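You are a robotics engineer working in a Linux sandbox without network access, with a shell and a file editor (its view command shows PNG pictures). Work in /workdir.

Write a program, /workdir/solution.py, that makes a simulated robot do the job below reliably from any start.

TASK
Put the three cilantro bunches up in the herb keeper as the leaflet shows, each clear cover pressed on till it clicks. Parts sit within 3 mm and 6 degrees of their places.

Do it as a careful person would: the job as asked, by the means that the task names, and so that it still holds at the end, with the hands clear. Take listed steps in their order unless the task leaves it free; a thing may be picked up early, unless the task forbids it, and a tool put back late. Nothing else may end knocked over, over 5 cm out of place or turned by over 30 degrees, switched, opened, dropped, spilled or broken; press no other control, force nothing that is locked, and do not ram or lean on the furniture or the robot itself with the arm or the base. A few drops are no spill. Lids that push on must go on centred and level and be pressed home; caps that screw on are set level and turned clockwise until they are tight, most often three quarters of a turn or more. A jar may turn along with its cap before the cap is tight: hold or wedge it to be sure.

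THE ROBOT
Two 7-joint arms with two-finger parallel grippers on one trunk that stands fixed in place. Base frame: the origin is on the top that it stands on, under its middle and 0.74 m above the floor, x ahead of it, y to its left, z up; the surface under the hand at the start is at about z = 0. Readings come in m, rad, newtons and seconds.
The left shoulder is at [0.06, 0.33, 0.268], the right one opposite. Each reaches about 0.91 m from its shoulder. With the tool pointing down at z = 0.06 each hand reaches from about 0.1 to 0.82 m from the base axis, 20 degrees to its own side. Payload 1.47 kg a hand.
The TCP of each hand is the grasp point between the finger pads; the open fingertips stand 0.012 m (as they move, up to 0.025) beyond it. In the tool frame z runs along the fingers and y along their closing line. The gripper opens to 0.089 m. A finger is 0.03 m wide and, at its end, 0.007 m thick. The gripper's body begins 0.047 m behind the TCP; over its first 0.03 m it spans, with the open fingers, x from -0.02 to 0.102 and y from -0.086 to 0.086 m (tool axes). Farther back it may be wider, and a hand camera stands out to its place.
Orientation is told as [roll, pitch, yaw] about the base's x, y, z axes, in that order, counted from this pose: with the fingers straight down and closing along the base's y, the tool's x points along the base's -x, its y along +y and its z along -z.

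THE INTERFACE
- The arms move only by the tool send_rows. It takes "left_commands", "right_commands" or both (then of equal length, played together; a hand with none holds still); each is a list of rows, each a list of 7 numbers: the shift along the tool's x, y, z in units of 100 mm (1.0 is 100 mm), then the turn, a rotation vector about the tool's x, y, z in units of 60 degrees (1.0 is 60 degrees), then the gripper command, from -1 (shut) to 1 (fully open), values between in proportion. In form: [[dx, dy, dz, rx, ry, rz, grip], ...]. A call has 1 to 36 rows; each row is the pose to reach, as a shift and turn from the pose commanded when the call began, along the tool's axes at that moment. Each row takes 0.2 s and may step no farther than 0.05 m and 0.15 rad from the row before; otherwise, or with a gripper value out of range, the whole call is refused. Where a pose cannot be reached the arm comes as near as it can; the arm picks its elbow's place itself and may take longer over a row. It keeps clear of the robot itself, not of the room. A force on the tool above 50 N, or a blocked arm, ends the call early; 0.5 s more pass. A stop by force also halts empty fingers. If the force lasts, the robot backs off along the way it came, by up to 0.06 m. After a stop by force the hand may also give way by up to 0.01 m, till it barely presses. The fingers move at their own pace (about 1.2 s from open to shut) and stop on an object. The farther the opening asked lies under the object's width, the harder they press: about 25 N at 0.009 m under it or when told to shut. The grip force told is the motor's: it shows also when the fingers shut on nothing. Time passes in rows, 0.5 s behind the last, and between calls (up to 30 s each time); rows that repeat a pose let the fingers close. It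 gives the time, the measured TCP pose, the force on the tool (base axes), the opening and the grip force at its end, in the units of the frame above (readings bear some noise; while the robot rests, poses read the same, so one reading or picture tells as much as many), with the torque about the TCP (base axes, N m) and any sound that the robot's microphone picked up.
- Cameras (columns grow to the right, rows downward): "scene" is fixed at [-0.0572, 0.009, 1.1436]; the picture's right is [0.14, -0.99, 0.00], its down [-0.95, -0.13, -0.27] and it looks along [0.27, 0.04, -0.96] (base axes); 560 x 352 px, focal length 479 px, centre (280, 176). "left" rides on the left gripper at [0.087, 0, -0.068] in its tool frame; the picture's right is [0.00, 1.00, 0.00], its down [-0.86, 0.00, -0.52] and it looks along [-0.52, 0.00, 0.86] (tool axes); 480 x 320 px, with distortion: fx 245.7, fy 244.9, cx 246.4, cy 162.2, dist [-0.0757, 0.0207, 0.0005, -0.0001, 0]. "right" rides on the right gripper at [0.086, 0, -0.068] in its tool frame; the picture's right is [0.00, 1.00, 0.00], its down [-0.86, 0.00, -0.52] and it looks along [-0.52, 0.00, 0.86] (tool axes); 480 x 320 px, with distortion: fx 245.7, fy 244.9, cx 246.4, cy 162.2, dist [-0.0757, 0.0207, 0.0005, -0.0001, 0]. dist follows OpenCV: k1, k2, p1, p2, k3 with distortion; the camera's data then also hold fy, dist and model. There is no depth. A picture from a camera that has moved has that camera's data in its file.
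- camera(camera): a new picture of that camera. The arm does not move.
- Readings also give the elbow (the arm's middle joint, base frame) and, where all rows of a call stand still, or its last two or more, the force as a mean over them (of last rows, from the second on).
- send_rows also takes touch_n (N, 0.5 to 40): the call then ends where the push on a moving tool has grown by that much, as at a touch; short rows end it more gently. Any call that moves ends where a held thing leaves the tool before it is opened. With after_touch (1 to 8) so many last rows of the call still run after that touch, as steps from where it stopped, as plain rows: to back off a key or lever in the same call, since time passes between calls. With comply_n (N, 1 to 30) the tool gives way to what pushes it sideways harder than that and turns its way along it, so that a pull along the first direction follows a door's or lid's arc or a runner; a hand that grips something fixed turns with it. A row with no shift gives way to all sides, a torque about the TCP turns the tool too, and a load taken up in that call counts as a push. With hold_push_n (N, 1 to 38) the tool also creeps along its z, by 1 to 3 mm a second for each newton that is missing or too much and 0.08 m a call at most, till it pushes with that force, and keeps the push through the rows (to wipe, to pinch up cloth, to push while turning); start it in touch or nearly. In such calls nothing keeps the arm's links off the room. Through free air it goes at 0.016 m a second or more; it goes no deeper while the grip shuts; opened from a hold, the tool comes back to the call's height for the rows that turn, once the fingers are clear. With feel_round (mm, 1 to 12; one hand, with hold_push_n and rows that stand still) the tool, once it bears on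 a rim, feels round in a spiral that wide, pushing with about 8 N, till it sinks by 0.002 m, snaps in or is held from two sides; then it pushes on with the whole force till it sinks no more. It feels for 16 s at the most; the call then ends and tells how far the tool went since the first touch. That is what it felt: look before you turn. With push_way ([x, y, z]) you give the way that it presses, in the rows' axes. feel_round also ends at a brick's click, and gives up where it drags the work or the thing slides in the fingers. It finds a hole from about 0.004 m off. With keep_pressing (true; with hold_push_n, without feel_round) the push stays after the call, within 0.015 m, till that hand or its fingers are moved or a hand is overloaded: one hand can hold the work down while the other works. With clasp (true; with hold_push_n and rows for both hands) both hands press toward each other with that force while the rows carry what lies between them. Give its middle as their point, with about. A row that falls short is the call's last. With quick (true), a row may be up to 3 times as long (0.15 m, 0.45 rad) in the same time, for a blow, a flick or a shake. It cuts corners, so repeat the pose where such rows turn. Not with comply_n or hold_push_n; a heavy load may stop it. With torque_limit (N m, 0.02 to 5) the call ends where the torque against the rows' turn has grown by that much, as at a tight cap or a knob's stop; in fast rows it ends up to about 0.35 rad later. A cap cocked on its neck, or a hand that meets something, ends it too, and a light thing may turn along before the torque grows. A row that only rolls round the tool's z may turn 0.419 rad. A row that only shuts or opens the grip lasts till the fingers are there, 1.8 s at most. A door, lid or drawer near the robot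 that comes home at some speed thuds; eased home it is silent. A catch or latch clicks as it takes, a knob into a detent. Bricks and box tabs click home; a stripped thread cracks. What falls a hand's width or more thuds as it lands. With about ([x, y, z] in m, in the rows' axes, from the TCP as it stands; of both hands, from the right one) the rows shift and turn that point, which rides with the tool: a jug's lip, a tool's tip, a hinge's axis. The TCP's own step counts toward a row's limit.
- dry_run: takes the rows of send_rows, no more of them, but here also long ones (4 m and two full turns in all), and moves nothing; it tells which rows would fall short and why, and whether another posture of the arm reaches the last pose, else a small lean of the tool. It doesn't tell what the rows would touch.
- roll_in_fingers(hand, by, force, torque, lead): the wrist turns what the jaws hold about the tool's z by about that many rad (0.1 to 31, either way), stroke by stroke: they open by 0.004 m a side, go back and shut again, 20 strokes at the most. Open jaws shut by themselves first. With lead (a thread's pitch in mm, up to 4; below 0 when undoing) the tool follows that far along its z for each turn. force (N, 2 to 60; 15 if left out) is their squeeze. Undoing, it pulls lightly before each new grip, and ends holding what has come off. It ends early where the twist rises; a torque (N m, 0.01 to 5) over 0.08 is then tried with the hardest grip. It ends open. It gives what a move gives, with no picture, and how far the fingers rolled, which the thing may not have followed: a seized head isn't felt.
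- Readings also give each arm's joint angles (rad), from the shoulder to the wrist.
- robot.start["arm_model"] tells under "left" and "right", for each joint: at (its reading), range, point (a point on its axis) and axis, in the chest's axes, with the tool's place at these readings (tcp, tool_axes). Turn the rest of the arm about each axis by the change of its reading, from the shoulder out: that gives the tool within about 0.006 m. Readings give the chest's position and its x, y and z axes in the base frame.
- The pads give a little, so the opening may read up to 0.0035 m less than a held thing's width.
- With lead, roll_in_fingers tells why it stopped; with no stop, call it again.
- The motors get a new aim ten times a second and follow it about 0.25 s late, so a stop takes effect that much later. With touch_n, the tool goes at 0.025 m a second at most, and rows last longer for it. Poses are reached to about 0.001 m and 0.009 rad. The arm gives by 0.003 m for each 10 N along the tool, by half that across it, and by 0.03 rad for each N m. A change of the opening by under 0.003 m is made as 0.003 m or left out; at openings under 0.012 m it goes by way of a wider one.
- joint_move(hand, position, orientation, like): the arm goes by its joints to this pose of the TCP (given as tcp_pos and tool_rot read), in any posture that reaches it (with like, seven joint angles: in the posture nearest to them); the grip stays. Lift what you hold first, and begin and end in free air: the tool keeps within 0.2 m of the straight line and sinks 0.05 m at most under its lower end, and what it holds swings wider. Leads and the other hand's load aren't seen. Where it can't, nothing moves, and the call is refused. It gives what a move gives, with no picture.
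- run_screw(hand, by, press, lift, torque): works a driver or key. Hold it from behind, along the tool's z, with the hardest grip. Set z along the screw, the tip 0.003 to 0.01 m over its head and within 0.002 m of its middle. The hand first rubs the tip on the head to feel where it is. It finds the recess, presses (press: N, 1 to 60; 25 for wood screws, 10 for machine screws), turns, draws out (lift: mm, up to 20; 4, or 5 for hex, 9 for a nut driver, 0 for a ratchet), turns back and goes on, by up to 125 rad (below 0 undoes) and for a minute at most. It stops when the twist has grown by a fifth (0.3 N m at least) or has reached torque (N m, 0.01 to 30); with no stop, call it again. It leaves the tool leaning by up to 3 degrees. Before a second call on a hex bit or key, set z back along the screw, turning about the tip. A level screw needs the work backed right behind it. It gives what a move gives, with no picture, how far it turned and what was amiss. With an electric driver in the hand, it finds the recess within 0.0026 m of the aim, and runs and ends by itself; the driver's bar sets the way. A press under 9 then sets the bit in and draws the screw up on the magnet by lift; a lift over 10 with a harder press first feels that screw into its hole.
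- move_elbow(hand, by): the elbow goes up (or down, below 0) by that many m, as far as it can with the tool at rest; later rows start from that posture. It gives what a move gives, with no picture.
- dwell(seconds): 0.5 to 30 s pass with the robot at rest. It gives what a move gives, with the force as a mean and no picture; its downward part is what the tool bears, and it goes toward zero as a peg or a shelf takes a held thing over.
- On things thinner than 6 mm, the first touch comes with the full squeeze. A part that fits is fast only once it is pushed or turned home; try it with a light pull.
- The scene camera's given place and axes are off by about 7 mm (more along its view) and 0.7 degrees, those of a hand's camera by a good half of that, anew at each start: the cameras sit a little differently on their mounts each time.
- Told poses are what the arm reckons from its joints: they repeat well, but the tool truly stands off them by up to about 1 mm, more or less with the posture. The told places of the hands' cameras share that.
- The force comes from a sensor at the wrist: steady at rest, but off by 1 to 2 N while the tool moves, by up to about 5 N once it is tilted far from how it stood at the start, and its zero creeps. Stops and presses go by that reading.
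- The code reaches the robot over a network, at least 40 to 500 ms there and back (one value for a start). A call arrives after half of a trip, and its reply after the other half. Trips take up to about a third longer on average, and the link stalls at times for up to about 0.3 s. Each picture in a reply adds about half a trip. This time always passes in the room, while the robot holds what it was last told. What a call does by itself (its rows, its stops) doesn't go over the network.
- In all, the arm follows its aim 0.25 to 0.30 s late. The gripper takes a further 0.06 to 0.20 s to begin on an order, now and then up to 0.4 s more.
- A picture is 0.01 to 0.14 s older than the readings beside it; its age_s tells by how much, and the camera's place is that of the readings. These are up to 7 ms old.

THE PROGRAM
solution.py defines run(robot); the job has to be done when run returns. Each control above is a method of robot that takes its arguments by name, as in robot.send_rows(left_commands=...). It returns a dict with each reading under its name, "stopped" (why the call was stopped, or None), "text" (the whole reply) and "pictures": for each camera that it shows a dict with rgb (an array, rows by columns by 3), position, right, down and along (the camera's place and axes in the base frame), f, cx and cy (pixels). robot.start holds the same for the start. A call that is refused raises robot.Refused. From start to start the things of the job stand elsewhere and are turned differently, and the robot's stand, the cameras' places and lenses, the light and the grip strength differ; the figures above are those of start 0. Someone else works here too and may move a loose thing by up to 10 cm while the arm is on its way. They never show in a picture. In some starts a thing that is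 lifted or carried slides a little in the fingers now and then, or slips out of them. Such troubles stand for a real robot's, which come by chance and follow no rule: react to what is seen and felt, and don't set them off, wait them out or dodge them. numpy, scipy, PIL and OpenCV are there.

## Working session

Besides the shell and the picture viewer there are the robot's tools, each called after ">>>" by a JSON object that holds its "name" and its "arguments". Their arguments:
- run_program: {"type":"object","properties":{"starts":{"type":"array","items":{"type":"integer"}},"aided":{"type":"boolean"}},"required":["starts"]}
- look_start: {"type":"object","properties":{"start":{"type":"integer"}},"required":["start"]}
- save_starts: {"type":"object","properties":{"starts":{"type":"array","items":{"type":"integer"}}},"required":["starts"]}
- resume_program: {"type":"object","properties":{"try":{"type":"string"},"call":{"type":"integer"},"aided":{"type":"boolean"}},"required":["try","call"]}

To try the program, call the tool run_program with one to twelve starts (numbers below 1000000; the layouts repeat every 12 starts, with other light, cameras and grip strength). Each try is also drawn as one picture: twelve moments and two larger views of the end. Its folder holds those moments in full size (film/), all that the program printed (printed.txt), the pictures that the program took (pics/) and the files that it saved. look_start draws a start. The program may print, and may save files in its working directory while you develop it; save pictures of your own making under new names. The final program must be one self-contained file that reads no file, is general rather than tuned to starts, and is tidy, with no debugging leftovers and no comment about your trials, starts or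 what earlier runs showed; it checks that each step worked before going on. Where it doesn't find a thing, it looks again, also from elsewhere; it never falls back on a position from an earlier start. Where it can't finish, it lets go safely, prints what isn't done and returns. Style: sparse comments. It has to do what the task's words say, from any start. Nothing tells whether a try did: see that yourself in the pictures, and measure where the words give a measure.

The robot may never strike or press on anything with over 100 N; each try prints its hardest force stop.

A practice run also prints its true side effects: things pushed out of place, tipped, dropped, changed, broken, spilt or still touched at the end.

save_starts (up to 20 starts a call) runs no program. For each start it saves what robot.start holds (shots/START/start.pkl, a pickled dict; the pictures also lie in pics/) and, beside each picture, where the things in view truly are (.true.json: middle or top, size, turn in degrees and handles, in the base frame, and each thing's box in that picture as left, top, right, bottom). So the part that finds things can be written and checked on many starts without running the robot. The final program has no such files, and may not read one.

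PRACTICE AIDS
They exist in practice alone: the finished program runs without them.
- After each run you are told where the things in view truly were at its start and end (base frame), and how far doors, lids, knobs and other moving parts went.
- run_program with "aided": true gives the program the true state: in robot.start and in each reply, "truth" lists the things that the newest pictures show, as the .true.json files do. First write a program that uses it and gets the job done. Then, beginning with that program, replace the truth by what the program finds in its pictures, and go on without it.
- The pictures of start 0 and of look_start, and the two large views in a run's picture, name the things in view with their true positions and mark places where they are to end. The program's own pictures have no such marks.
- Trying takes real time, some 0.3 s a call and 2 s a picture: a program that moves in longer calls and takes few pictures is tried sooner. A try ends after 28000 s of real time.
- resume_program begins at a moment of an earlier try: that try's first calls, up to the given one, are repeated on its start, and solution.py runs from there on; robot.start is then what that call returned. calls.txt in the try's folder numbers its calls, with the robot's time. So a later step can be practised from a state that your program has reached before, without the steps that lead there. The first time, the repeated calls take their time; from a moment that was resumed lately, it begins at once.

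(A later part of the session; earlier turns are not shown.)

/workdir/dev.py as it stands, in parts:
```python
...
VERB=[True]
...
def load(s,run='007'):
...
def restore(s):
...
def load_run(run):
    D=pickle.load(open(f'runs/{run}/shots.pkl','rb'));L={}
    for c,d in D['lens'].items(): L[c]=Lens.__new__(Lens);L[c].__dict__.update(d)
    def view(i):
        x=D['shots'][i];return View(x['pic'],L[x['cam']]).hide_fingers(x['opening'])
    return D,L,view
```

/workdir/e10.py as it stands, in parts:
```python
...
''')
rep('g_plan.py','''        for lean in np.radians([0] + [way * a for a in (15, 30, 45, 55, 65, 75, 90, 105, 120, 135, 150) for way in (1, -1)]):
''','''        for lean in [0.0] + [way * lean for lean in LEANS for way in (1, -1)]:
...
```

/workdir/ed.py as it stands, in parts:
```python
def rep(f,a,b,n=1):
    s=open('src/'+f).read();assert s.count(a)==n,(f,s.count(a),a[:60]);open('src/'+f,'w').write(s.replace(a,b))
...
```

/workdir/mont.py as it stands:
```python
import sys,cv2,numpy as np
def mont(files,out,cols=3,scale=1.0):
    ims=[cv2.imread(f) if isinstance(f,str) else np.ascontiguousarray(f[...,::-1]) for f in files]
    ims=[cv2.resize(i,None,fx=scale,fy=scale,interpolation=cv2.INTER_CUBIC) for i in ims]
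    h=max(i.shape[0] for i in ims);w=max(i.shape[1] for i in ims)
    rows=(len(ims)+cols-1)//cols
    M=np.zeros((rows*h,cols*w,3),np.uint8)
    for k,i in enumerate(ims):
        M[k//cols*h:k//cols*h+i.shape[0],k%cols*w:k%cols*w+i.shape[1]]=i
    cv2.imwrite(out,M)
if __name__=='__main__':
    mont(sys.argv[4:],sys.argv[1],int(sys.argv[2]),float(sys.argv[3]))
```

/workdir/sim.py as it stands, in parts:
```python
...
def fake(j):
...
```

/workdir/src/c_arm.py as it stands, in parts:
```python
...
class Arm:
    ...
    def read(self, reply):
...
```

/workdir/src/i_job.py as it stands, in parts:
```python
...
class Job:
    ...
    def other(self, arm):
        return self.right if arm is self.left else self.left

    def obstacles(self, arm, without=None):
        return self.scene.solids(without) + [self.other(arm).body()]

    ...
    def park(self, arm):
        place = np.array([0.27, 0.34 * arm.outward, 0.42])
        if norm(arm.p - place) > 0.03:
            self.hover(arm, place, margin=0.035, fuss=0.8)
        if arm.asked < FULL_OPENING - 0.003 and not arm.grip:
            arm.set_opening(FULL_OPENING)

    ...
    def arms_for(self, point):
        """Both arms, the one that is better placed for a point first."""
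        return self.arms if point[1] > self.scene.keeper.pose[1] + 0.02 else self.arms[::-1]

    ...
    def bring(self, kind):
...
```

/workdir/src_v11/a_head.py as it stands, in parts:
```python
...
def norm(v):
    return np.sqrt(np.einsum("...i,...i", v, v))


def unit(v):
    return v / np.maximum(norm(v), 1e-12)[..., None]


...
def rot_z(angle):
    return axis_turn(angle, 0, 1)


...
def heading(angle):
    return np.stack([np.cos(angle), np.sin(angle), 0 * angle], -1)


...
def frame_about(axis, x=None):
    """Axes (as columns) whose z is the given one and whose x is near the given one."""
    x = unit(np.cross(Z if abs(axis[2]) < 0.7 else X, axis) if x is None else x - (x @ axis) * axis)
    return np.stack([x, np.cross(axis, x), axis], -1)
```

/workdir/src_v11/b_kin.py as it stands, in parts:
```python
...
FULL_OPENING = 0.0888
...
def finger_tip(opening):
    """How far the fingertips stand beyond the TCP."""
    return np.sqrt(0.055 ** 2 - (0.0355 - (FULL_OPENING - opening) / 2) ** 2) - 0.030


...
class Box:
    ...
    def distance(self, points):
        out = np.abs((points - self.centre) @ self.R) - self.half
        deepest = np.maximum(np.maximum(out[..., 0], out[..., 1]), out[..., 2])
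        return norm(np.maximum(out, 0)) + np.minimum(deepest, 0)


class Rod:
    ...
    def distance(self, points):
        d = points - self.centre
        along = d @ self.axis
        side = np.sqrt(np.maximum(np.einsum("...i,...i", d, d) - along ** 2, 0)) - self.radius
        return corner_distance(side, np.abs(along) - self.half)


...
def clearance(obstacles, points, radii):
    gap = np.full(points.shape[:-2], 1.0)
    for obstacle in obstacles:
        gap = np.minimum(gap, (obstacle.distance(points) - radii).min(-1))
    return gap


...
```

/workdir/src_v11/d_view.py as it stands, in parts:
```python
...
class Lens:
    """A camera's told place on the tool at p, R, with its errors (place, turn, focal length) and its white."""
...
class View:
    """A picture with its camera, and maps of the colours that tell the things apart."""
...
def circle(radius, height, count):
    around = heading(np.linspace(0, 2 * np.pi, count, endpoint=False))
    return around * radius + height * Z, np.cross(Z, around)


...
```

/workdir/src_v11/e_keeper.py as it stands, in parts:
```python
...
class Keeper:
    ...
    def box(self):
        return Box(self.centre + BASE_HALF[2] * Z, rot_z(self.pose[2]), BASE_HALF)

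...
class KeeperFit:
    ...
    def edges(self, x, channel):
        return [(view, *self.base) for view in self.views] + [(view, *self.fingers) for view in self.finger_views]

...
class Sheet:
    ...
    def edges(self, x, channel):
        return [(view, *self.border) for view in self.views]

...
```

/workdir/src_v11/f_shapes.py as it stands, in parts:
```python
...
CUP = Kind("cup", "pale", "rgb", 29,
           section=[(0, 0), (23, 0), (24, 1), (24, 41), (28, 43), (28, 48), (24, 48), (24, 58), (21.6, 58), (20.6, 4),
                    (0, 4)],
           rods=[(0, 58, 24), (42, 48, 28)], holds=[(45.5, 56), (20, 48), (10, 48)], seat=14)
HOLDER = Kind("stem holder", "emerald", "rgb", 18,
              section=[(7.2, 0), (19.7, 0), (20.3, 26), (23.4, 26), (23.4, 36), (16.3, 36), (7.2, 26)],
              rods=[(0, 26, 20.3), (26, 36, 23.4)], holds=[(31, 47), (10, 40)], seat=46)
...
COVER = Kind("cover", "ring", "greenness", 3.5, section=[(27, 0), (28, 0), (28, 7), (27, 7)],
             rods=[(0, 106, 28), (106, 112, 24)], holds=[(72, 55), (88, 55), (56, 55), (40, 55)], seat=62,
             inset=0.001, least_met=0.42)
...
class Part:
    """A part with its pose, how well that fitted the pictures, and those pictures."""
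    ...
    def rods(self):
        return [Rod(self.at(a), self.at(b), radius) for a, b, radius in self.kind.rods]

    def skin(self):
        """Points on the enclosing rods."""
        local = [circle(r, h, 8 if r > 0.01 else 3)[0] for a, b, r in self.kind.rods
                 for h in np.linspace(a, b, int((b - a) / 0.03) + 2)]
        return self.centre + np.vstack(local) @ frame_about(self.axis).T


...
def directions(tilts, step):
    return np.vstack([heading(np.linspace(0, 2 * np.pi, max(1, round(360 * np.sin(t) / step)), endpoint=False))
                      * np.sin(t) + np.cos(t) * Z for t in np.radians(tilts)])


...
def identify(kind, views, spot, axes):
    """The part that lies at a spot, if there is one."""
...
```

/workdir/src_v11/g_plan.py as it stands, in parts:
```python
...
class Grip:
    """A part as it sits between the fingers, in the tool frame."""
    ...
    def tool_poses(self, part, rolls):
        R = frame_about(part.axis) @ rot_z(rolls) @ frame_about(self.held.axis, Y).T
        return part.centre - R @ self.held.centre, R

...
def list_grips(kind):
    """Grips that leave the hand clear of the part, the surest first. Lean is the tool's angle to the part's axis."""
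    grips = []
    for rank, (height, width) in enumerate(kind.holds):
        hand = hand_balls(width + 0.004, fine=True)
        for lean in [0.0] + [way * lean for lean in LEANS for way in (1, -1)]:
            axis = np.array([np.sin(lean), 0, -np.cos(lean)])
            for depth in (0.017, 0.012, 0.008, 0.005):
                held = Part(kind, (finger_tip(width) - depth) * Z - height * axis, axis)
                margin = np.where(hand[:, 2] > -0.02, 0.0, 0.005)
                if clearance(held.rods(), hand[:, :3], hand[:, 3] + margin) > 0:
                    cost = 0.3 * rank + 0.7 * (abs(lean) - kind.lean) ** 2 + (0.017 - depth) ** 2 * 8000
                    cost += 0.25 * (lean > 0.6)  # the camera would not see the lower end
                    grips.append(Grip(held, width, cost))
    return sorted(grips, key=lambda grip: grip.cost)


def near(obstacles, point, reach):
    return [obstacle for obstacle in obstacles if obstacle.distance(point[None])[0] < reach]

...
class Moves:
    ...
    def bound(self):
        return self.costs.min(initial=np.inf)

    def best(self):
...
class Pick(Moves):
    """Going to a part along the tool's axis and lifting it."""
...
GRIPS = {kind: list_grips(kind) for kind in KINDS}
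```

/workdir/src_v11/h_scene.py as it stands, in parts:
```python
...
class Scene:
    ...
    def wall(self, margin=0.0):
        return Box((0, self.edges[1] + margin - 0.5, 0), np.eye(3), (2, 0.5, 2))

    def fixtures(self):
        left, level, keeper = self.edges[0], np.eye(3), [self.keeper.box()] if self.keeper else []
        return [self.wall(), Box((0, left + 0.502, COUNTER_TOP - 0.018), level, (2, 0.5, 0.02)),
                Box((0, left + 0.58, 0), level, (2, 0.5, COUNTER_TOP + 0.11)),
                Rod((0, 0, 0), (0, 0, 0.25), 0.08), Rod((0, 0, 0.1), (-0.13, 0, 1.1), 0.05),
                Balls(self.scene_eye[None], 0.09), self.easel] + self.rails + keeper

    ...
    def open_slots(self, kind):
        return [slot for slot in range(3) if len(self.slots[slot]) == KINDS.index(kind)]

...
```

```bash
cd /workdir; cat sim.py; cat dev.py; ls runs/040_start279/pics | head -300 | tr '\n' ' ' | cut -c1-1500; grep -n dwell runs/040_start279/calls.txt
```

```text
exec(open('dev.py').read())
def slide(arm,p,R=None):
    R=arm.R if R is None else R
    for x in straight(arm.p,p):
        arm.q=follow(arm.side,arm.q,x,R);assert np.isfinite(arm.q).all()
    arm.p,arm.R=tool_pose(arm.side,arm.q)
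def fake(j):
    def take(arm,part,grip,pick):
        arm.set_opening(pick.opening)
        if not j.travel(arm,pick.postures): raise Trouble('no way to pick')
        slide(arm,pick.p);arm.grip=grip;arm.set_opening(grip.width);j.scene.loose.remove(part);slide(arm,pick.end)
        print('  take',arm.side,part.kind.name,part.centre.round(2),'grip %.2f pick %.2f'%(grip.cost,pick.cost),grip.held.axis.round(2),end=' ')
    def put_up(arm,slot,put):
        j.park(j.other(arm))
        if not j.travel(arm,put.postures): raise Trouble('no way to put')
        w=j.post_watcher(arm,put);slide(arm,put.p);j.scene.slots[slot].append(arm.grip.held.kind);arm.grip=None;arm.set_opening(put.opening);slide(arm,put.end)
        print('slot',slot,'put %.2f'%put.cost,put.R[:,2].round(2),'' if w else 'NO WATCHER',end=' ')
    def lay_down(arm,places):
        for place in places:
            put=Put(arm,j.obstacles(arm),place,arm.grip,.11).best()
            if put and j.travel(arm,put.postures):
                slide(arm,put.p);arm.grip=None;arm.set_opening(put.opening);slide(arm,put.end);j.scene.loose.append(place);print('LAY',place.centre.round(2),place.axis.round(1),end=' ');return
        raise Trouble('no place')
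    j.take,j.put_up,j.lay_down,j.look_closely=take,put_up,lay_down,lambda k:None
    return j
def play(snap):
    j=fake(restore(snap));VERB[0]=False
    for kind in KINDS:
        if kind is BUNCH: t=time.time();print('  runs',[round(j.scene.roll_to_edge(p),3) for p in j.scene.loose_parts(COVER)]);j.secure_cover();print('%.0fs'%(time.time()-t))
        for _ in range(6):
            if not j.scene.open_slots(kind): break
            t=time.time()
            try: j.bring(kind)
            except Trouble as e: print('TROUBLE',e);return j
            print('%.0fs'%(time.time()-t),flush=True)
    return j
if __name__=='__main__':
    for run in sys.argv[1:]:
        print(run);play(load_run(run)[0]['snaps'][0])
import sys,time,pickle,glob,json
for f in sorted(glob.glob('src/*.py')): exec(compile(open(f).read(),f,'exec'))
np.set_printoptions(precision=4,suppress=True,linewidth=170)
from mont import mont
VERB=[True]
def log(*a):
    if VERB[0]: print(*[np.round(x,4).tolist() if isinstance(x,np.ndarray) else round(float(x),4) if isinstance(x,(float,np.floating)) else x for x in a])
report=report_part=lambda *a:None
def things(r):
    T=r['truth'];return T['things'] if isinstance(T,dict) else T
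def load(s,run='007'):
    S=pickle.load(open(f'runs/{run}_start{s}/shots.pkl','rb'));st=pickle.load(open(f'shots/{s}/start.pkl','rb'))
    L={c:Arm(type('R',(),{'start':st}),c).lens for c in SIDES};sc=st['pictures']['scene'];L['scene']=Lens(sc)
    pose,q=find_keeper(View(sc,L['scene']),[.35,0],[.15,.2],np.radians([-3,0,3]));pose,q=find_keeper(View(S[0]['pic'],L['right']),pose,[.04,.04],pose[2]+np.radians([-4,-2,0,2,4]));K=Keeper(pose)
    for c in ('right','left'): calibrate(K,L[c],[x['pic'] for x in S if x['cam']==c and x['tag']=='cal'])
    for x in S:
        x['view']=View(x['pic'],L[x['cam']])
        if x['cam']!='scene': x['view'].hide_fingers(.0888)
    return S,K,L
def draw(v,pts,centre=None,half=60,K=4,img=None):
    im=np.clip((v.rgb if img is None else img)*1.3,0,255).astype(np.uint8)[...,::-1]
    if centre is None: o=np.zeros(2);im=cv2.resize(im,None,fx=K,fy=K,interpolation=cv2.INTER_CUBIC)
    else:
        o=np.round(v.project(centre))-half;im=cv2.resize(cv2.getRectSubPix(np.ascontiguousarray(im),(2*half+1,2*half+1),tuple(map(float,o+half))),None,fx=K,fy=K,interpolation=cv2.INTER_CUBIC)
    for u in (v.project(pts)-o+.5)*K-.5 if len(pts) else []:
        cv2.circle(im,tuple(np.round(np.clip(u,-1e4,1e4)).astype(int).tolist()),1,(255,0,255),-1)
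    return im
KN={k.name:k for k in KINDS}
def fake_arm(side,q,opening=.06):
    a=Arm.__new__(Arm);a.side=side;a.outward=1 if side=='left' else -1;a.q=np.array(q);a.p,a.R=tool_pose(side,a.q);a.opening=opening;a.grip=None;a.snags=[];a.asked=opening;a.reply={'time_s':0};st=pickle.load(open('shots/0/start.pkl','rb'));a.lens=Arm(type('R',(),{'start':st}),side).lens;return a
def restore(s):
    j=Job.__new__(Job);j.left,j.right=j.arms=[fake_arm(c,s['q'][c]) for c in SIDES]
    sc=j.scene=Scene.__new__(Scene);sc.keeper=Keeper(s['keeper']);sc.scene_eye=np.array(s['eye']);sc.edges=s['edges']
    e=sc.easel=Easel.__new__(Easel);e.pose=np.array(s['easel']);e.margin=.004
    B=[Box(*b) for b in s['boards']];sc.boards,sc.rails=B[:2],B[2:];sc.clicked=set();sc.loose=[Part(KN[n],np.array(c),np.array(a)) for n,c,a in s['loose']]
    sc.slots=[[KN[n] for n in k] for k in s['slots']];sc.standing={}
    j.round,j.doubted,j.unfound=0,None,0;j.tries=dict.fromkeys(KINDS,0);sc.lost_at=sc.keeper.centre
    for a in j.arms:
        def jl(q,a=a): a.q=q;a.p,a.R=tool_pose(a.side,q);return True
        def so(o,a=a): a.opening=a.asked=o
        a.joint_line=jl;a.set_opening=so
    return j
def load_run(run):
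    D=pickle.load(open(f'runs/{run}/shots.pkl','rb'));L={}
    for c,d in D['lens'].items(): L[c]=Lens.__new__(Lens);L[c].__dict__.update(d)
    def view(i):
        x=D['shots'][i];return View(x['pic'],L[x['cam']]).hide_fingers(x['opening'])
    return D,L,view
000_left.json 000_left.png 000_right.json 000_right.png 000_scene.json 000_scene.png 006_right.json 006_right.png 008_right.json 008_right.png 012_left.json 012_left.png 015_left.json 015_left.png 021_left.json 021_left.png 024_left.json 024_left.png 027_left.json 027_left.png 030_left.json 030_left.png 032_left.json 032_left.png 035_left.json 035_left.png 037_left.json 037_left.png 039_left.json 039_left.png 042_left.json 042_left.png 044_left.json 044_left.png 048_right.json 048_right.png 054_right.json 054_right.png 057_right.json 057_right.png 060_right.json 060_right.png 063_right.json 063_right.png 069_right.json 069_right.png 071_right.json 071_right.png 074_right.json 074_right.png 076_right.json 076_right.png 078_right.json 078_right.png 083_left.json 083_left.png 094_left.json 094_left.png 095_right.json 095_right.png 101_left.json 101_left.png 102_right.json 102_right.png 107_right.json 107_right.png 109_right.json 109_right.png 112_right.json 112_right.png 118_left.json 118_left.png 129_left.json 129_left.png 130_right.json 130_right.png 136_left.json 136_left.png 137_right.json 137_right.png 143_left.json 143_left.png 152_left.json 152_left.png 153_right.json 153_right.png 159_left.json 159_left.png 160_right.json 160_right.png 166_left.json 166_left.png 175_left.json 175_left.png 176_right.json 176_right.png 181_left.json 181_left.png 182_right.json 182_right.png 188_right.json 188_right.png 190_right.json 190_right.png 194_right.json 194_right.png 199_left.json
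196:196 387.2 s dwell
197:197 388.4 s dwell
207:207 416.4 s dwell
208:208 417.6 s dwell
218:218 446.7 s dwell
219:219 447.9 s dwell
228:228 475.1 s dwell
229:229 476.2 s dwell
334:334 688.6 s dwell
335:335 689.8 s dwell
412:412 883.2 s dwell
413:413 884.4 s dwell
```

View /workdir/runs/040_start279/film.png

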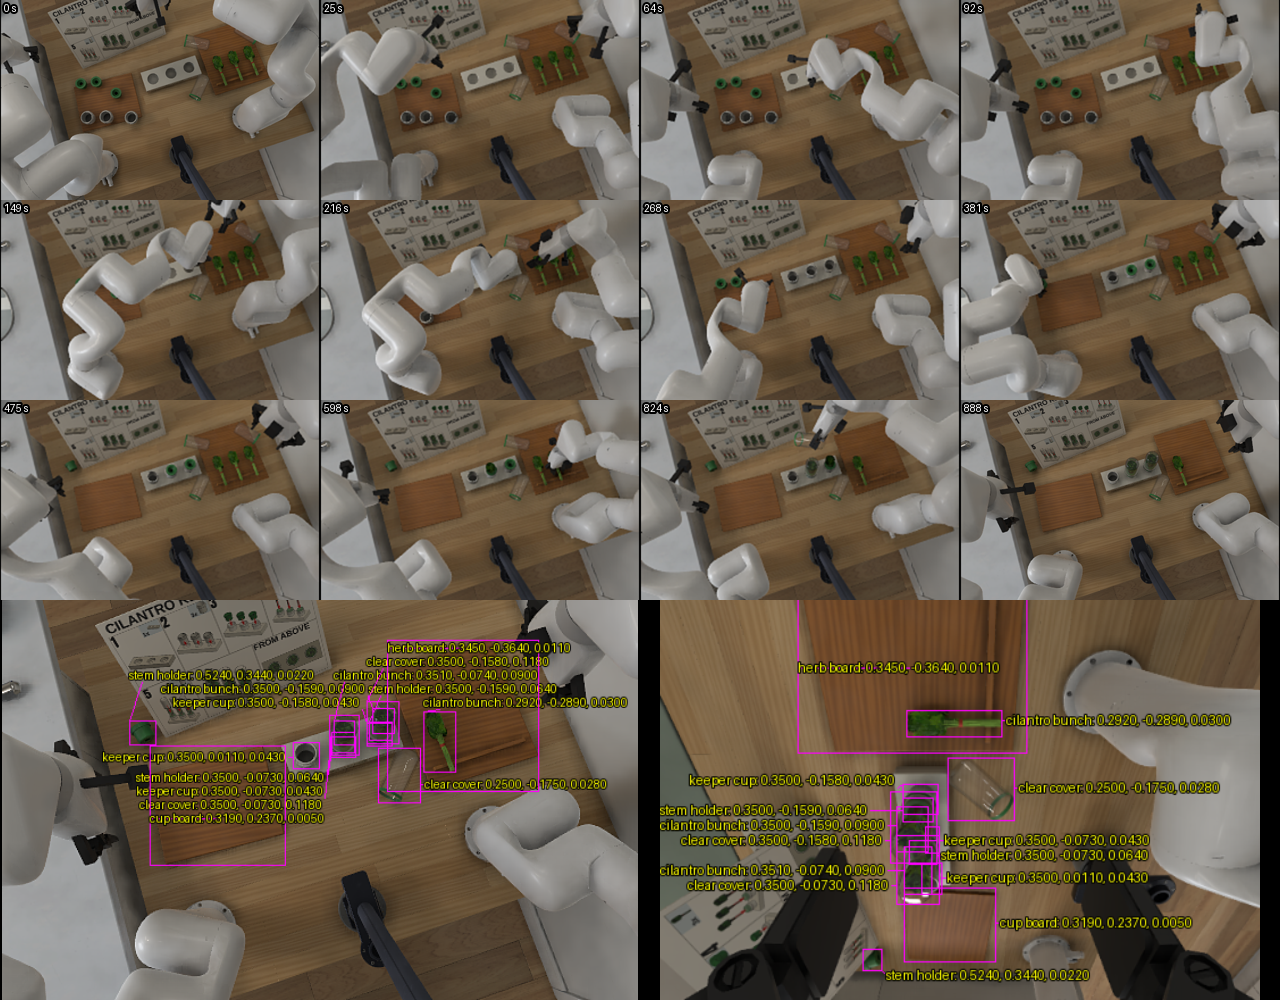

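```bash
cd /workdir; cat > t14.py <<'EOF'
exec(open('sim.py').read().split("if __name__")[0])
D=load_run('035_start255')[0]
s=[s for s in D['snaps'] if sum(len(k) for k in s['slots'])==5][0]
print(s['easel'],s['edges'],s['keeper'],s['slots'])
for ang in range(0,360,45):
    j=fake(restore(s));VERB[0]=False
    j.scene.loose=[p for p in j.scene.loose if p.kind is not HOLDER]
    a=heading(np.radians(ang))*.993+Z*-.12*-1
    part=Part(HOLDER,np.array([.524,.344,.022]),a);j.scene.loose.append(part)
    arm=j.left;j.park(j.right);obs=j.obstacles(arm,part)
    t=time.time();res=[]
    for g in GRIPS[HOLDER]:
        pk=Pick(arm,obs,part,g)
        if np.isfinite(pk.bound()):
            b=pk.best();res.append((round(g.cost,2),round(pk.bound(),2),b and round(b.cost,2)))
    print(ang,len(GRIPS[HOLDER]),len(res),[r for r in res if r[2]][:5],res[:3],'%.0fs'%(time.time()-t),flush=True)
EOF
timeout 500 python3 t14.py; python3 - <<'EOF'
from PIL import Image
import glob
fs=['runs/040_start279/pics/%s'%f for f in ('199_left.png','201_left.png','203_left.png','204_left.png','206_left.png','210_left.png')]
fs=sorted(glob.glob('/workdir/runs/040_start279/pics/*_left.png'));fs=[f for f in fs if 197<int(f.split('/')[-1][:3])<218][:6];print(fs)
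im=Image.new('RGB',(1440,640))
for i,f in enumerate(fs): im.paste(Image.open(f),(i%3*480,i//3*320))
im.save('/workdir/v/a.png')
EOF
```

```text
[0.6255 0.1045 0.1025] (np.float64(0.44600000000000006), np.float64(-0.5900000000000002)) [ 0.3507 -0.073   0.0022] [['cup'], ['cup', 'stem holder'], ['cup', 'stem holder']]
0 132 18 [(np.float64(2.85), np.float64(1.4), np.float64(1.65)), (np.float64(3.1), np.float64(1.39), np.float64(1.87)), (np.float64(3.18), np.float64(1.07), np.float64(1.31)), (np.float64(3.3), np.float64(1.17), np.float64(1.43)), (np.float64(3.43), np.float64(1.07), np.float64(1.6))] [(np.float64(2.68), np.float64(1.31), None), (np.float64(2.85), np.float64(1.4), np.float64(1.65)), (np.float64(2.93), np.float64(1.31), None)] 2s
45 132 3 [] [(np.float64(0.05), np.float64(0.75), None), (np.float64(0.25), np.float64(1.19), None), (np.float64(0.7), np.float64(1.54), None)] 0s
90 132 12 [(np.float64(1.2), np.float64(1.35), np.float64(2.38)), (np.float64(1.4), np.float64(0.56), np.float64(1.3)), (np.float64(1.5), np.float64(1.07), np.float64(2.04)), (np.float64(1.7), np.float64(0.78), np.float64(1.42)), (np.float64(1.85), np.float64(0.33), np.float64(1.05))] [(np.float64(1.2), np.float64(1.35), np.float64(2.38)), (np.float64(1.4), np.float64(0.56), np.float64(1.3)), (np.float64(1.45), np.float64(1.15), None)] 2s
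135 132 23 [(np.float64(1.55), np.float64(1.27), np.float64(1.85)), (np.float64(1.65), np.float64(0.18), np.float64(0.51)), (np.float64(1.8), np.float64(0.08), np.float64(1.38)), (np.float64(2.05), np.float64(0.87), np.float64(1.44)), (np.float64(2.1), np.float64(0.16), np.float64(0.28))] [(np.float64(0.05), np.float64(0.74), None), (np.float64(0.25), np.float64(1.19), None), (np.float64(0.7), np.float64(1.54), None)] 1s
180 132 12 [] [(np.float64(1.2), np.float64(1.5), None), (np.float64(1.29), np.float64(1.66), None), (np.float64(1.34), np.float64(1.44), None)] 0s
225 132 3 [] [(np.float64(2.9), np.float64(1.96), None), (np.float64(5.55), np.float64(1.26), None), (np.float64(6.0), np.float64(1.59), None)] 0s
270 132 20 [(np.float64(2.15), np.float64(0.96), np.float64(1.12)), (np.float64(2.18), np.float64(1.14), np.float64(1.69)), (np.float64(2.4), np.float64(0.52), np.float64(1.63)), (np.float64(2.48), np.float64(0.84), np.float64(1.44)), (np.float64(2.63), np.float64(0.94), np.float64(1.49))] [(np.float64(1.93), np.float64(0.91), None), (np.float64(1.95), np.float64(0.88), None), (np.float64(2.15), np.float64(0.96), np.float64(1.12))] 2s
315 132 14 [(np.float64(2.03), np.float64(0.77), np.float64(0.96)), (np.float64(2.23), np.float64(0.09), np.float64(0.27)), (np.float64(2.65), np.float64(1.84), np.float64(2.32)), (np.float64(2.68), np.float64(0.07), np.float64(0.24)), (np.float64(3.18), np.float64(0.1), np.float64(0.28))] [(np.float64(2.03), np.float64(0.77), np.float64(0.96)), (np.float64(2.23), np.float64(0.09), np.float64(0.27)), (np.float64(2.65), np.float64(1.84), np.float64(2.32))] 1s
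['/workdir/runs/040_start279/pics/199_left.png', '/workdir/runs/040_start279/pics/210_left.png', '/workdir/runs/040_start279/pics/217_left.png']
```

View /workdir/v/a.png

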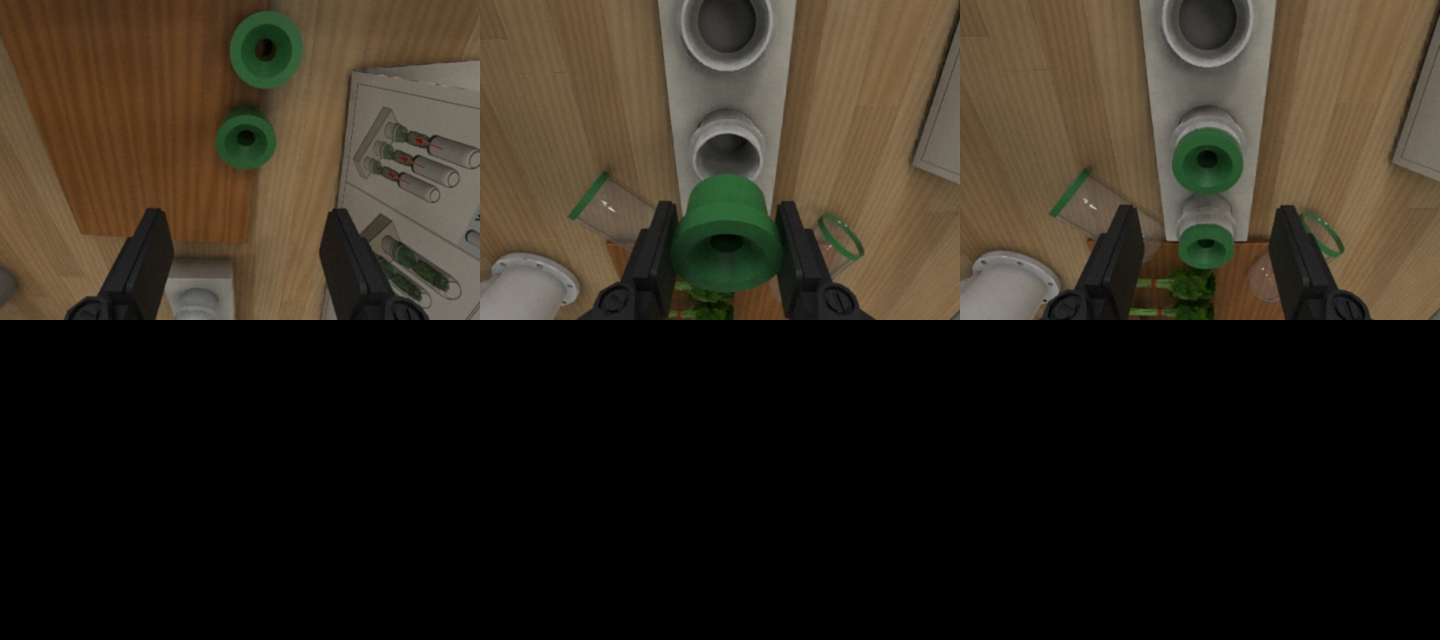

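```bash
cd /workdir; cat > t15.py <<'EOF'
exec(open('dev.py').read())
from PIL import Image
out=[]
for f in sorted(glob.glob('runs/040_start279/pics/*_left.json')):
    n=int(f.split('/')[-1][:3])
    if n<218: continue
    J=json.load(open(f));e=np.array(J['position']);d=np.array([.524,.344,.022])-e
    if norm(d)<.42 and unit(d)@J['along']>.8: out.append((f,J))
print([f[-13:-10] for f,_ in out]);print(out[0][1])
im=Image.new('RGB',(1440,640))
for i,(f,J) in enumerate(out[:6]): im.paste(Image.open(f[:-4]+'png'),(i%3*480,i//3*320))
im.save('v/a.png')
views=[]
for f,J in out[-3:]:
    pic=dict(J,rgb=np.array(Image.open(f[:-4]+'png').convert('RGB')));pic.setdefault('f',J.get('fx'))
    views.append(View(pic,Lens(pic)))
p=identify(HOLDER,views,np.array([.524,.344,.024]),directions([0,22,88,180],20));print(p and (p.centre,p.axis))
EOF
timeout 200 python3 t15.py
```

```text
['223', '233', '235', '238', '247', '250', '252', '258', '260', '263', '269', '271', '275']
{'position': [0.429, 0.4087, 0.2215], 'right': [1.0, -0.0015, -0.0053], 'down': [0.0015, -0.8518, 0.5238], 'along': [-0.0053, -0.5238, -0.8518], 'f': 245.7, 'cx': 246.4, 'cy': 162.2, 'fy': 244.9, 'dist': [-0.0757, 0.0207, 0.0005, -0.0001, 0], 'model': 'radial', 'age_s': 0.039}
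identify stem holder [0.5234, 0.3437, 0.0245] [0.9634, 0.2263, 0.1439] 3 0.6606 met 0.5735 0.7961 1.0
(array([0.5234, 0.3437, 0.0245]), array([0.9634, 0.2263, 0.1439]))
```

View /workdir/v/a.png

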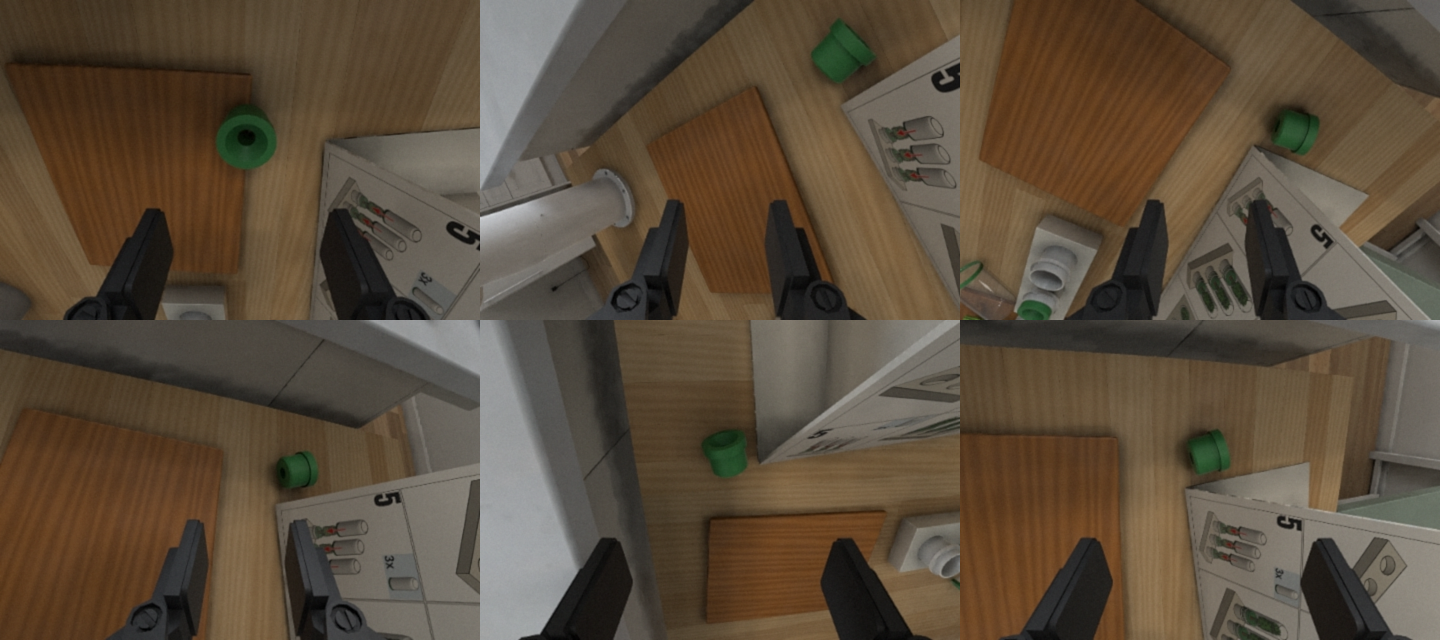

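```bash
cd /workdir; cat > t14.py <<'EOF'
exec(open('sim.py').read().split("if __name__")[0])
D=load_run('035_start255')[0]
s=[s for s in D['snaps'] if sum(len(k) for k in s['slots'])==5][0]
for ez in ([0.6255,0.1045,0.1025],[.619,.103,np.radians(6)],[.619,.108,np.radians(6)]):
    j=fake(restore(s));VERB[0]=False;j.scene.easel.pose=np.array(ez)
    j.scene.loose=[p for p in j.scene.loose if p.kind is not HOLDER]
    part=Part(HOLDER,np.array([0.5234, 0.3437, 0.0235]), np.array([0.9634, 0.2263, 0.1439]));j.scene.loose.append(part)
    arm=j.left;j.park(j.right);obs=j.obstacles(arm,part)
    print('part gap',clearance([j.scene.easel],part.skin(),0.))
    t=time.time();res=[]
    for g in GRIPS[HOLDER]:
        pk=Pick(arm,obs,part,g)
        if np.isfinite(pk.bound()):
            b=pk.best();res.append((round(float(g.cost),2),g.width,g.held.axis.round(1).tolist(),round(float(pk.bound()),2),b and round(float(b.cost),2)))
    print(len(res),res,'%.0fs'%(time.time()-t),flush=True)
    for _ in range(3):
        try: j.bring(HOLDER)
        except Trouble as e: print('TROUBLE',e);break
        if not j.scene.open_slots(HOLDER): break
    print('%.0fs'%(time.time()-t))
EOF
timeout 500 python3 t14.py
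```

```text
part gap 0.01207880593952389
4 [(3.18, np.float64(0.04), [-1.0, 0.0, -0.0], 1.47, None), (3.43, np.float64(0.04), [1.0, 0.0, -0.0], 1.43, None), (3.8, np.float64(0.04), [-1.0, 0.0, 0.3], 1.6, None), (4.05, np.float64(0.04), [1.0, 0.0, 0.3], 1.55, None)] 0s
TROUBLE no stem holder can be reached
13s
part gap 0.012996885337347473
2 [(3.8, np.float64(0.04), [-1.0, 0.0, 0.3], 1.72, None), (4.05, np.float64(0.04), [1.0, 0.0, 0.3], 1.67, None)] 0s
TROUBLE no stem holder can be reached
12s
part gap 0.008024275860506112
0 [] 0s
TROUBLE no stem holder can be reached
10s
```

```bash
cd /workdir; python3 - <<'EOF'
from PIL import Image
import glob
fs=sorted(glob.glob('/workdir/runs/040_start273/pics/*.png'),key=lambda f:int(f.split('/')[-1].split('_')[0]))[-3:];print(fs)
im=Image.new('RGB',(1440,960))
for i,f in enumerate(fs): im.paste(Image.open(f).resize((720,480),Image.LANCZOS),(i%2*720,i//2*480))
im.save('/workdir/v/a.png')
EOF
tail -75 runs/040_start273/calls.txt | awk '{printf "%s:%s ", $2,substr($4,1,4)}'
```

```text
['/workdir/runs/040_start273/pics/477_right.png', '/workdir/runs/040_start273/pics/479_right.png', '/workdir/runs/040_start273/pics/482_right.png']
834.8:came 835.4:came 838.5:send 843.2:send 849.1:send 857.4:send 864.8:send 867.7:send 870.6:send 873.0:send 874.9:send 877.2:join 879.2:join 881.7:join 883.2:join 885.3:send 887.6:send 892.1:send 895.0:send 898.0:send 899.7:send 902.2:join 904.6:join 905.1:came 907.3:join 907.7:came 910.5:join 912.9:join 913.3:came 916.7:send 918.6:join 919.8:send 920.2:came 925.2:send 931.5:send 933.0:send 934.7:send 937.9:send 940.4:join 942.4:join 944.4:join 946.8:join 948.8:join 949.2:came 949.9:came 953.0:send 957.7:send 963.6:send 971.9:send 976.6:send 995.7:send 997.2:send 1000.1:send 1003.1:send 1005.8:send 1008.4:send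 1011.4:join 1014.0:join 1016.1:send 1018.4:send 1023.2:send 1026.2:send 1029.1:send 1030.8:send 1032.5:join 1032.9:came 1034.9:join 1035.4:came 1037.8:join 1040.1:join 1040.5:came 1042.3:dwel 1043.7:dwel 1046.1:join 1048.5:send 
```

View /workdir/v/a.png

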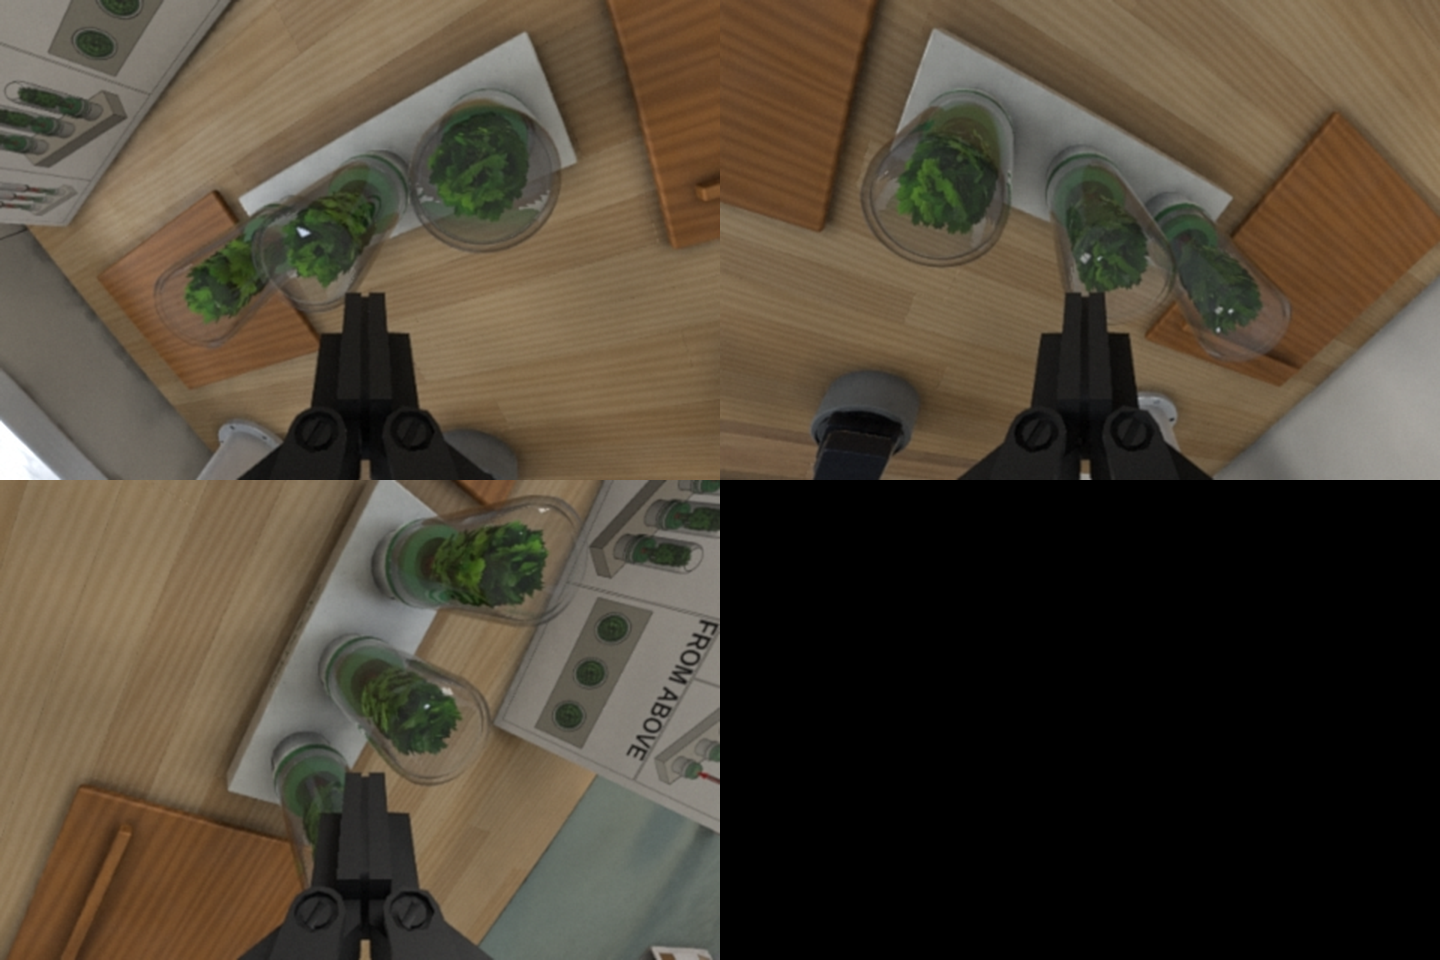

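```bash
cd /workdir; cat > e13.py <<'EOF'
exec(open('ed.py').read())
rep('g_plan.py','''        R = frame_about(part.axis) @ rot_z(rolls) @ frame_about(self.held.axis, Y).T
''','''        across = Y if abs(self.held.axis[1]) < 0.7 else X
        R = frame_about(part.axis) @ rot_z(rolls) @ frame_about(self.held.axis, across).T
''')
rep('g_plan.py','''                    grips.append(Grip(held, width, cost))
''','''                    grips.append(Grip(held, width, cost))
    length = kind.high - kind.low
    for axis in (Y, -Y) if length < FULL_OPENING - 0.02 else ():  # end to end, for a part that lies against something
        grips += [Grip(Part(kind, (finger_tip(length) - depth) * Z, axis), length, 2.5 - 50 * depth)
                  for depth in (0.004, -0.004)]
''')
EOF
python3 e13.py; cat > t16.py <<'EOF'
exec(open('sim.py').read().split("if __name__")[0])
import collections
VERB[0]=False
def scenes():
    for r in ('035_start255','035_start252','035_start254','034_start245'):
        yield load_run(r)[0]['snaps'][0]
SN=list(scenes())
def stuck_pose(rng,j,kind):
    sc=j.scene;names={'wall':sc.wall(),'easel':sc.easel,'keeper':sc.keeper.box(),'board':sc.boards[rng.integers(2)],'mast':sc.fixtures()[3]}
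    r=kind.rods[:,2].max()
    while True:
        name=rng.choice(['wall','easel','easel','keeper','board','free','free']);p=np.array([rng.uniform(.1,.7),rng.uniform(sc.edges[1],sc.edges[0]),r])
        a=heading(rng.uniform(0,6.28))
        if name!='free':
            o=names[name]
            if name=='easel': o.margin=0
            q=p*[1,1,0]+Z*min(r,.009 if name=='board' else 1)
            d=o.distance(q[None])[0]
            if d<r or d>.15: sc.easel.margin=.004;continue
            n=unit(np.array([o.distance((q+e*1e-3)[None])[0]-d for e in (X,Y,0*Z)]));a=rot_z(rng.normal(0,.2))@np.cross(Z,n)*rng.choice([1,-1])
            for _ in range(60):
                part=Part(kind,p-(kind.low+kind.high)/2*a,a);g=clearance([o],np.vstack([circle(rr,h,24)[0] for a_,b_,rr in kind.rods for h in np.linspace(a_,b_,5)])@frame_about(a).T+part.centre,0.)
                if g<.002: break
                p=p-n*(g-.001)
            p=p+n*rng.uniform(0,.008);sc.easel.margin=.004
        for b in sc.boards:
            if Box(b.centre,b.R,b.half+Z).distance(p[None])[0]<0: p[2]=r+.01
        part=Part(kind,p-(kind.low+kind.high)/2*a,a)
        if .1<p[0]<.7 and clearance(sc.fixtures()+sc.boards,part.skin(),0.)>-.005 and p[1]<sc.edges[0]-.02: return name,part
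def pickable(j,part):
    for arm in j.arms_for(part.centre):
        j.park(j.other(arm));obs=j.obstacles(arm,part)
        for g in GRIPS[part.kind]:
            pk=Pick(arm,obs,part,g)
            if g.cost+pk.bound()<6.5 and pk.best(): return 'ends' if abs(g.held.axis[1])>.7 else 'side'
    return None
if __name__=='__main__':
    rng=np.random.default_rng(int(sys.argv[1]));t=time.time();C=collections.defaultdict(collections.Counter);bad=[]
    while time.time()-t<150:
      for kind in (CUP,HOLDER,COVER):
        k=rng.integers(4);j=fake(restore(SN[k]));j.scene.loose=[]
        name,part=stuck_pose(rng,j,kind);j.scene.loose=[part];res=pickable(j,part);C[kind.name,str(name)][res]+=1
        if not res: bad.append((int(k),kind.name,str(name),part.centre,part.axis))
    for k in sorted(C): print(k,dict(C[k]))
    for b in bad:
        if b[2] in('free','board'): print(b)
    pickle.dump(bad,open('bad%s.pkl'%sys.argv[1],'wb'))
EOF
(timeout 280 python3 t16.py 1 > o1.txt 2>&1 &) ; timeout 200 python3 t14.py; sleep 100; cat o1.txt
```

```text
part gap 0.01207880593952389
8 [(2.3, np.float64(0.036), [0.0, 1.0, 0.0], 0.95, 1.21), (2.3, np.float64(0.036), [-0.0, -1.0, -0.0], 0.43, 0.94), (2.7, np.float64(0.036), [0.0, 1.0, 0.0], 0.93, 1.1), (2.7, np.float64(0.036), [-0.0, -1.0, -0.0], 0.3, 0.81), (3.18, np.float64(0.04), [-1.0, 0.0, -0.0], 1.47, None), (3.43, np.float64(0.04), [1.0, 0.0, -0.0], 1.43, None), (3.8, np.float64(0.04), [-1.0, 0.0, 0.3], 1.6, None), (4.05, np.float64(0.04), [1.0, 0.0, 0.3], 1.55, None)] 1s
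  take left stem holder [0.52 0.34 0.02] grip 2.30 pick 1.28 [0. 1. 0.] LAY [0.32 0.19 0.03] [1. 0. 0.]   take left stem holder [0.32 0.19 0.03] grip 0.85 pick 0.60 [-0.82  0.   -0.57] slot 0 put 1.14 [-0.14 -0.81 -0.57]  6s
part gap 0.012996885337347473
5 [(2.3, np.float64(0.036), [0.0, 1.0, 0.0], 0.95, None), (2.3, np.float64(0.036), [-0.0, -1.0, -0.0], 0.77, 2.03), (2.7, np.float64(0.036), [-0.0, -1.0, -0.0], 0.83, 1.34), (3.8, np.float64(0.04), [-1.0, 0.0, 0.3], 1.72, None), (4.05, np.float64(0.04), [1.0, 0.0, 0.3], 1.67, None)] 1s
  take left stem holder [0.52 0.34 0.02] grip 2.70 pick 1.34 [-0. -1. -0.] LAY [0.32 0.19 0.03] [1. 0. 0.]   take left stem holder [0.32 0.19 0.03] grip 0.85 pick 0.67 [-0.82  0.   -0.57] slot 0 put 1.26 [-0.41 -0.71 -0.57]  6s
part gap 0.008024275860506112
3 [(2.3, np.float64(0.036), [0.0, 1.0, 0.0], 0.95, None), (2.3, np.float64(0.036), [-0.0, -1.0, -0.0], 0.77, 2.03), (2.7, np.float64(0.036), [-0.0, -1.0, -0.0], 0.74, 1.24)] 1s
  take left stem holder [0.52 0.34 0.02] grip 2.70 pick 1.25 [-0. -1. -0.] LAY [0.32 0.19 0.03] [1. 0. 0.]   take left stem holder [0.32 0.19 0.03] grip 0.85 pick 0.67 [-0.82  0.   -0.57] slot 0 put 1.26 [-0.41 -0.71 -0.57]  7s
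```

```bash
cd /workdir; sleep 25; cat o1.txt
```

```text
(no output)
```

```bash
cd /workdir; sleep 45; cat o1.txt; pgrep -af t16
```

```text
('cover', 'board') {'side': 15, None: 1}
('cover', 'easel') {None: 6, 'side': 21}
('cover', 'free') {None: 6, 'side': 79}
('cover', 'keeper') {'side': 12, None: 1}
('cover', 'wall') {None: 8, 'side': 3}
('cup', 'board') {'side': 16}
('cup', 'easel') {'ends': 10, 'side': 13, None: 3}
('cup', 'free') {'side': 75, 'ends': 6, None: 3}
('cup', 'keeper') {'side': 11, 'ends': 6}
('cup', 'wall') {'side': 3, 'ends': 5, None: 1}
('stem holder', 'board') {'side': 11, None: 2, 'ends': 1}
('stem holder', 'easel') {'ends': 22, None: 1, 'side': 2}
('stem holder', 'free') {'side': 74, 'ends': 11, None: 3}
('stem holder', 'keeper') {'ends': 12, 'side': 5}
('stem holder', 'wall') {'ends': 7, None: 1}
(0, 'cover', 'free', array([0.2486, 0.42  , 0.028 ]), array([-0.9951, -0.0992,  0.    ]))
(2, 'cover', 'free', array([0.4926, 0.4646, 0.028 ]), array([0.9989, 0.0459, 0.    ]))
(0, 'cover', 'free', array([0.7016, 0.3726, 0.028 ]), array([-0.7835,  0.6214,  0.    ]))
(2, 'cover', 'free', array([0.1423, 0.3115, 0.028 ]), array([-0.4794,  0.8776,  0.    ]))
(2, 'stem holder', 'board', array([ 0.2371, -0.4913,  0.0234]), array([-0.9943,  0.1066, -0.    ]))
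(1, 'cover', 'free', array([0.1266, 0.3735, 0.028 ]), array([ 0.1571, -0.9876,  0.    ]))
(0, 'stem holder', 'free', array([0.6655, 0.3648, 0.0234]), array([-0.9456, -0.3254,  0.    ]))
(1, 'cup', 'free', array([0.5908, 0.5248, 0.028 ]), array([ 0.9897, -0.1435,  0.    ]))
(2, 'cover', 'board', array([0.2112, 0.4371, 0.028 ]), array([-0.9999, -0.0162,  0.    ]))
(2, 'stem holder', 'free', array([0.1235, 0.3335, 0.0234]), array([-0.182 , -0.9833,  0.    ]))
(1, 'cover', 'free', array([0.1544, 0.4758, 0.028 ]), array([-0.189, -0.982,  0.   ]))
(0, 'stem holder', 'free', array([0.6134, 0.3752, 0.0234]), array([-0.0535,  0.9986,  0.    ]))
(0, 'cup', 'free', array([0.1223, 0.3837, 0.028 ]), array([-0.9266, -0.376 ,  0.    ]))
(2, 'cup', 'free', array([0.1322, 0.4391, 0.028 ]), array([-0.9384, -0.3455,  0.    ]))
(2, 'stem holder', 'board', array([ 0.2697, -0.4911,  0.0234]), array([-0.998 , -0.0628, -0.    ]))
```

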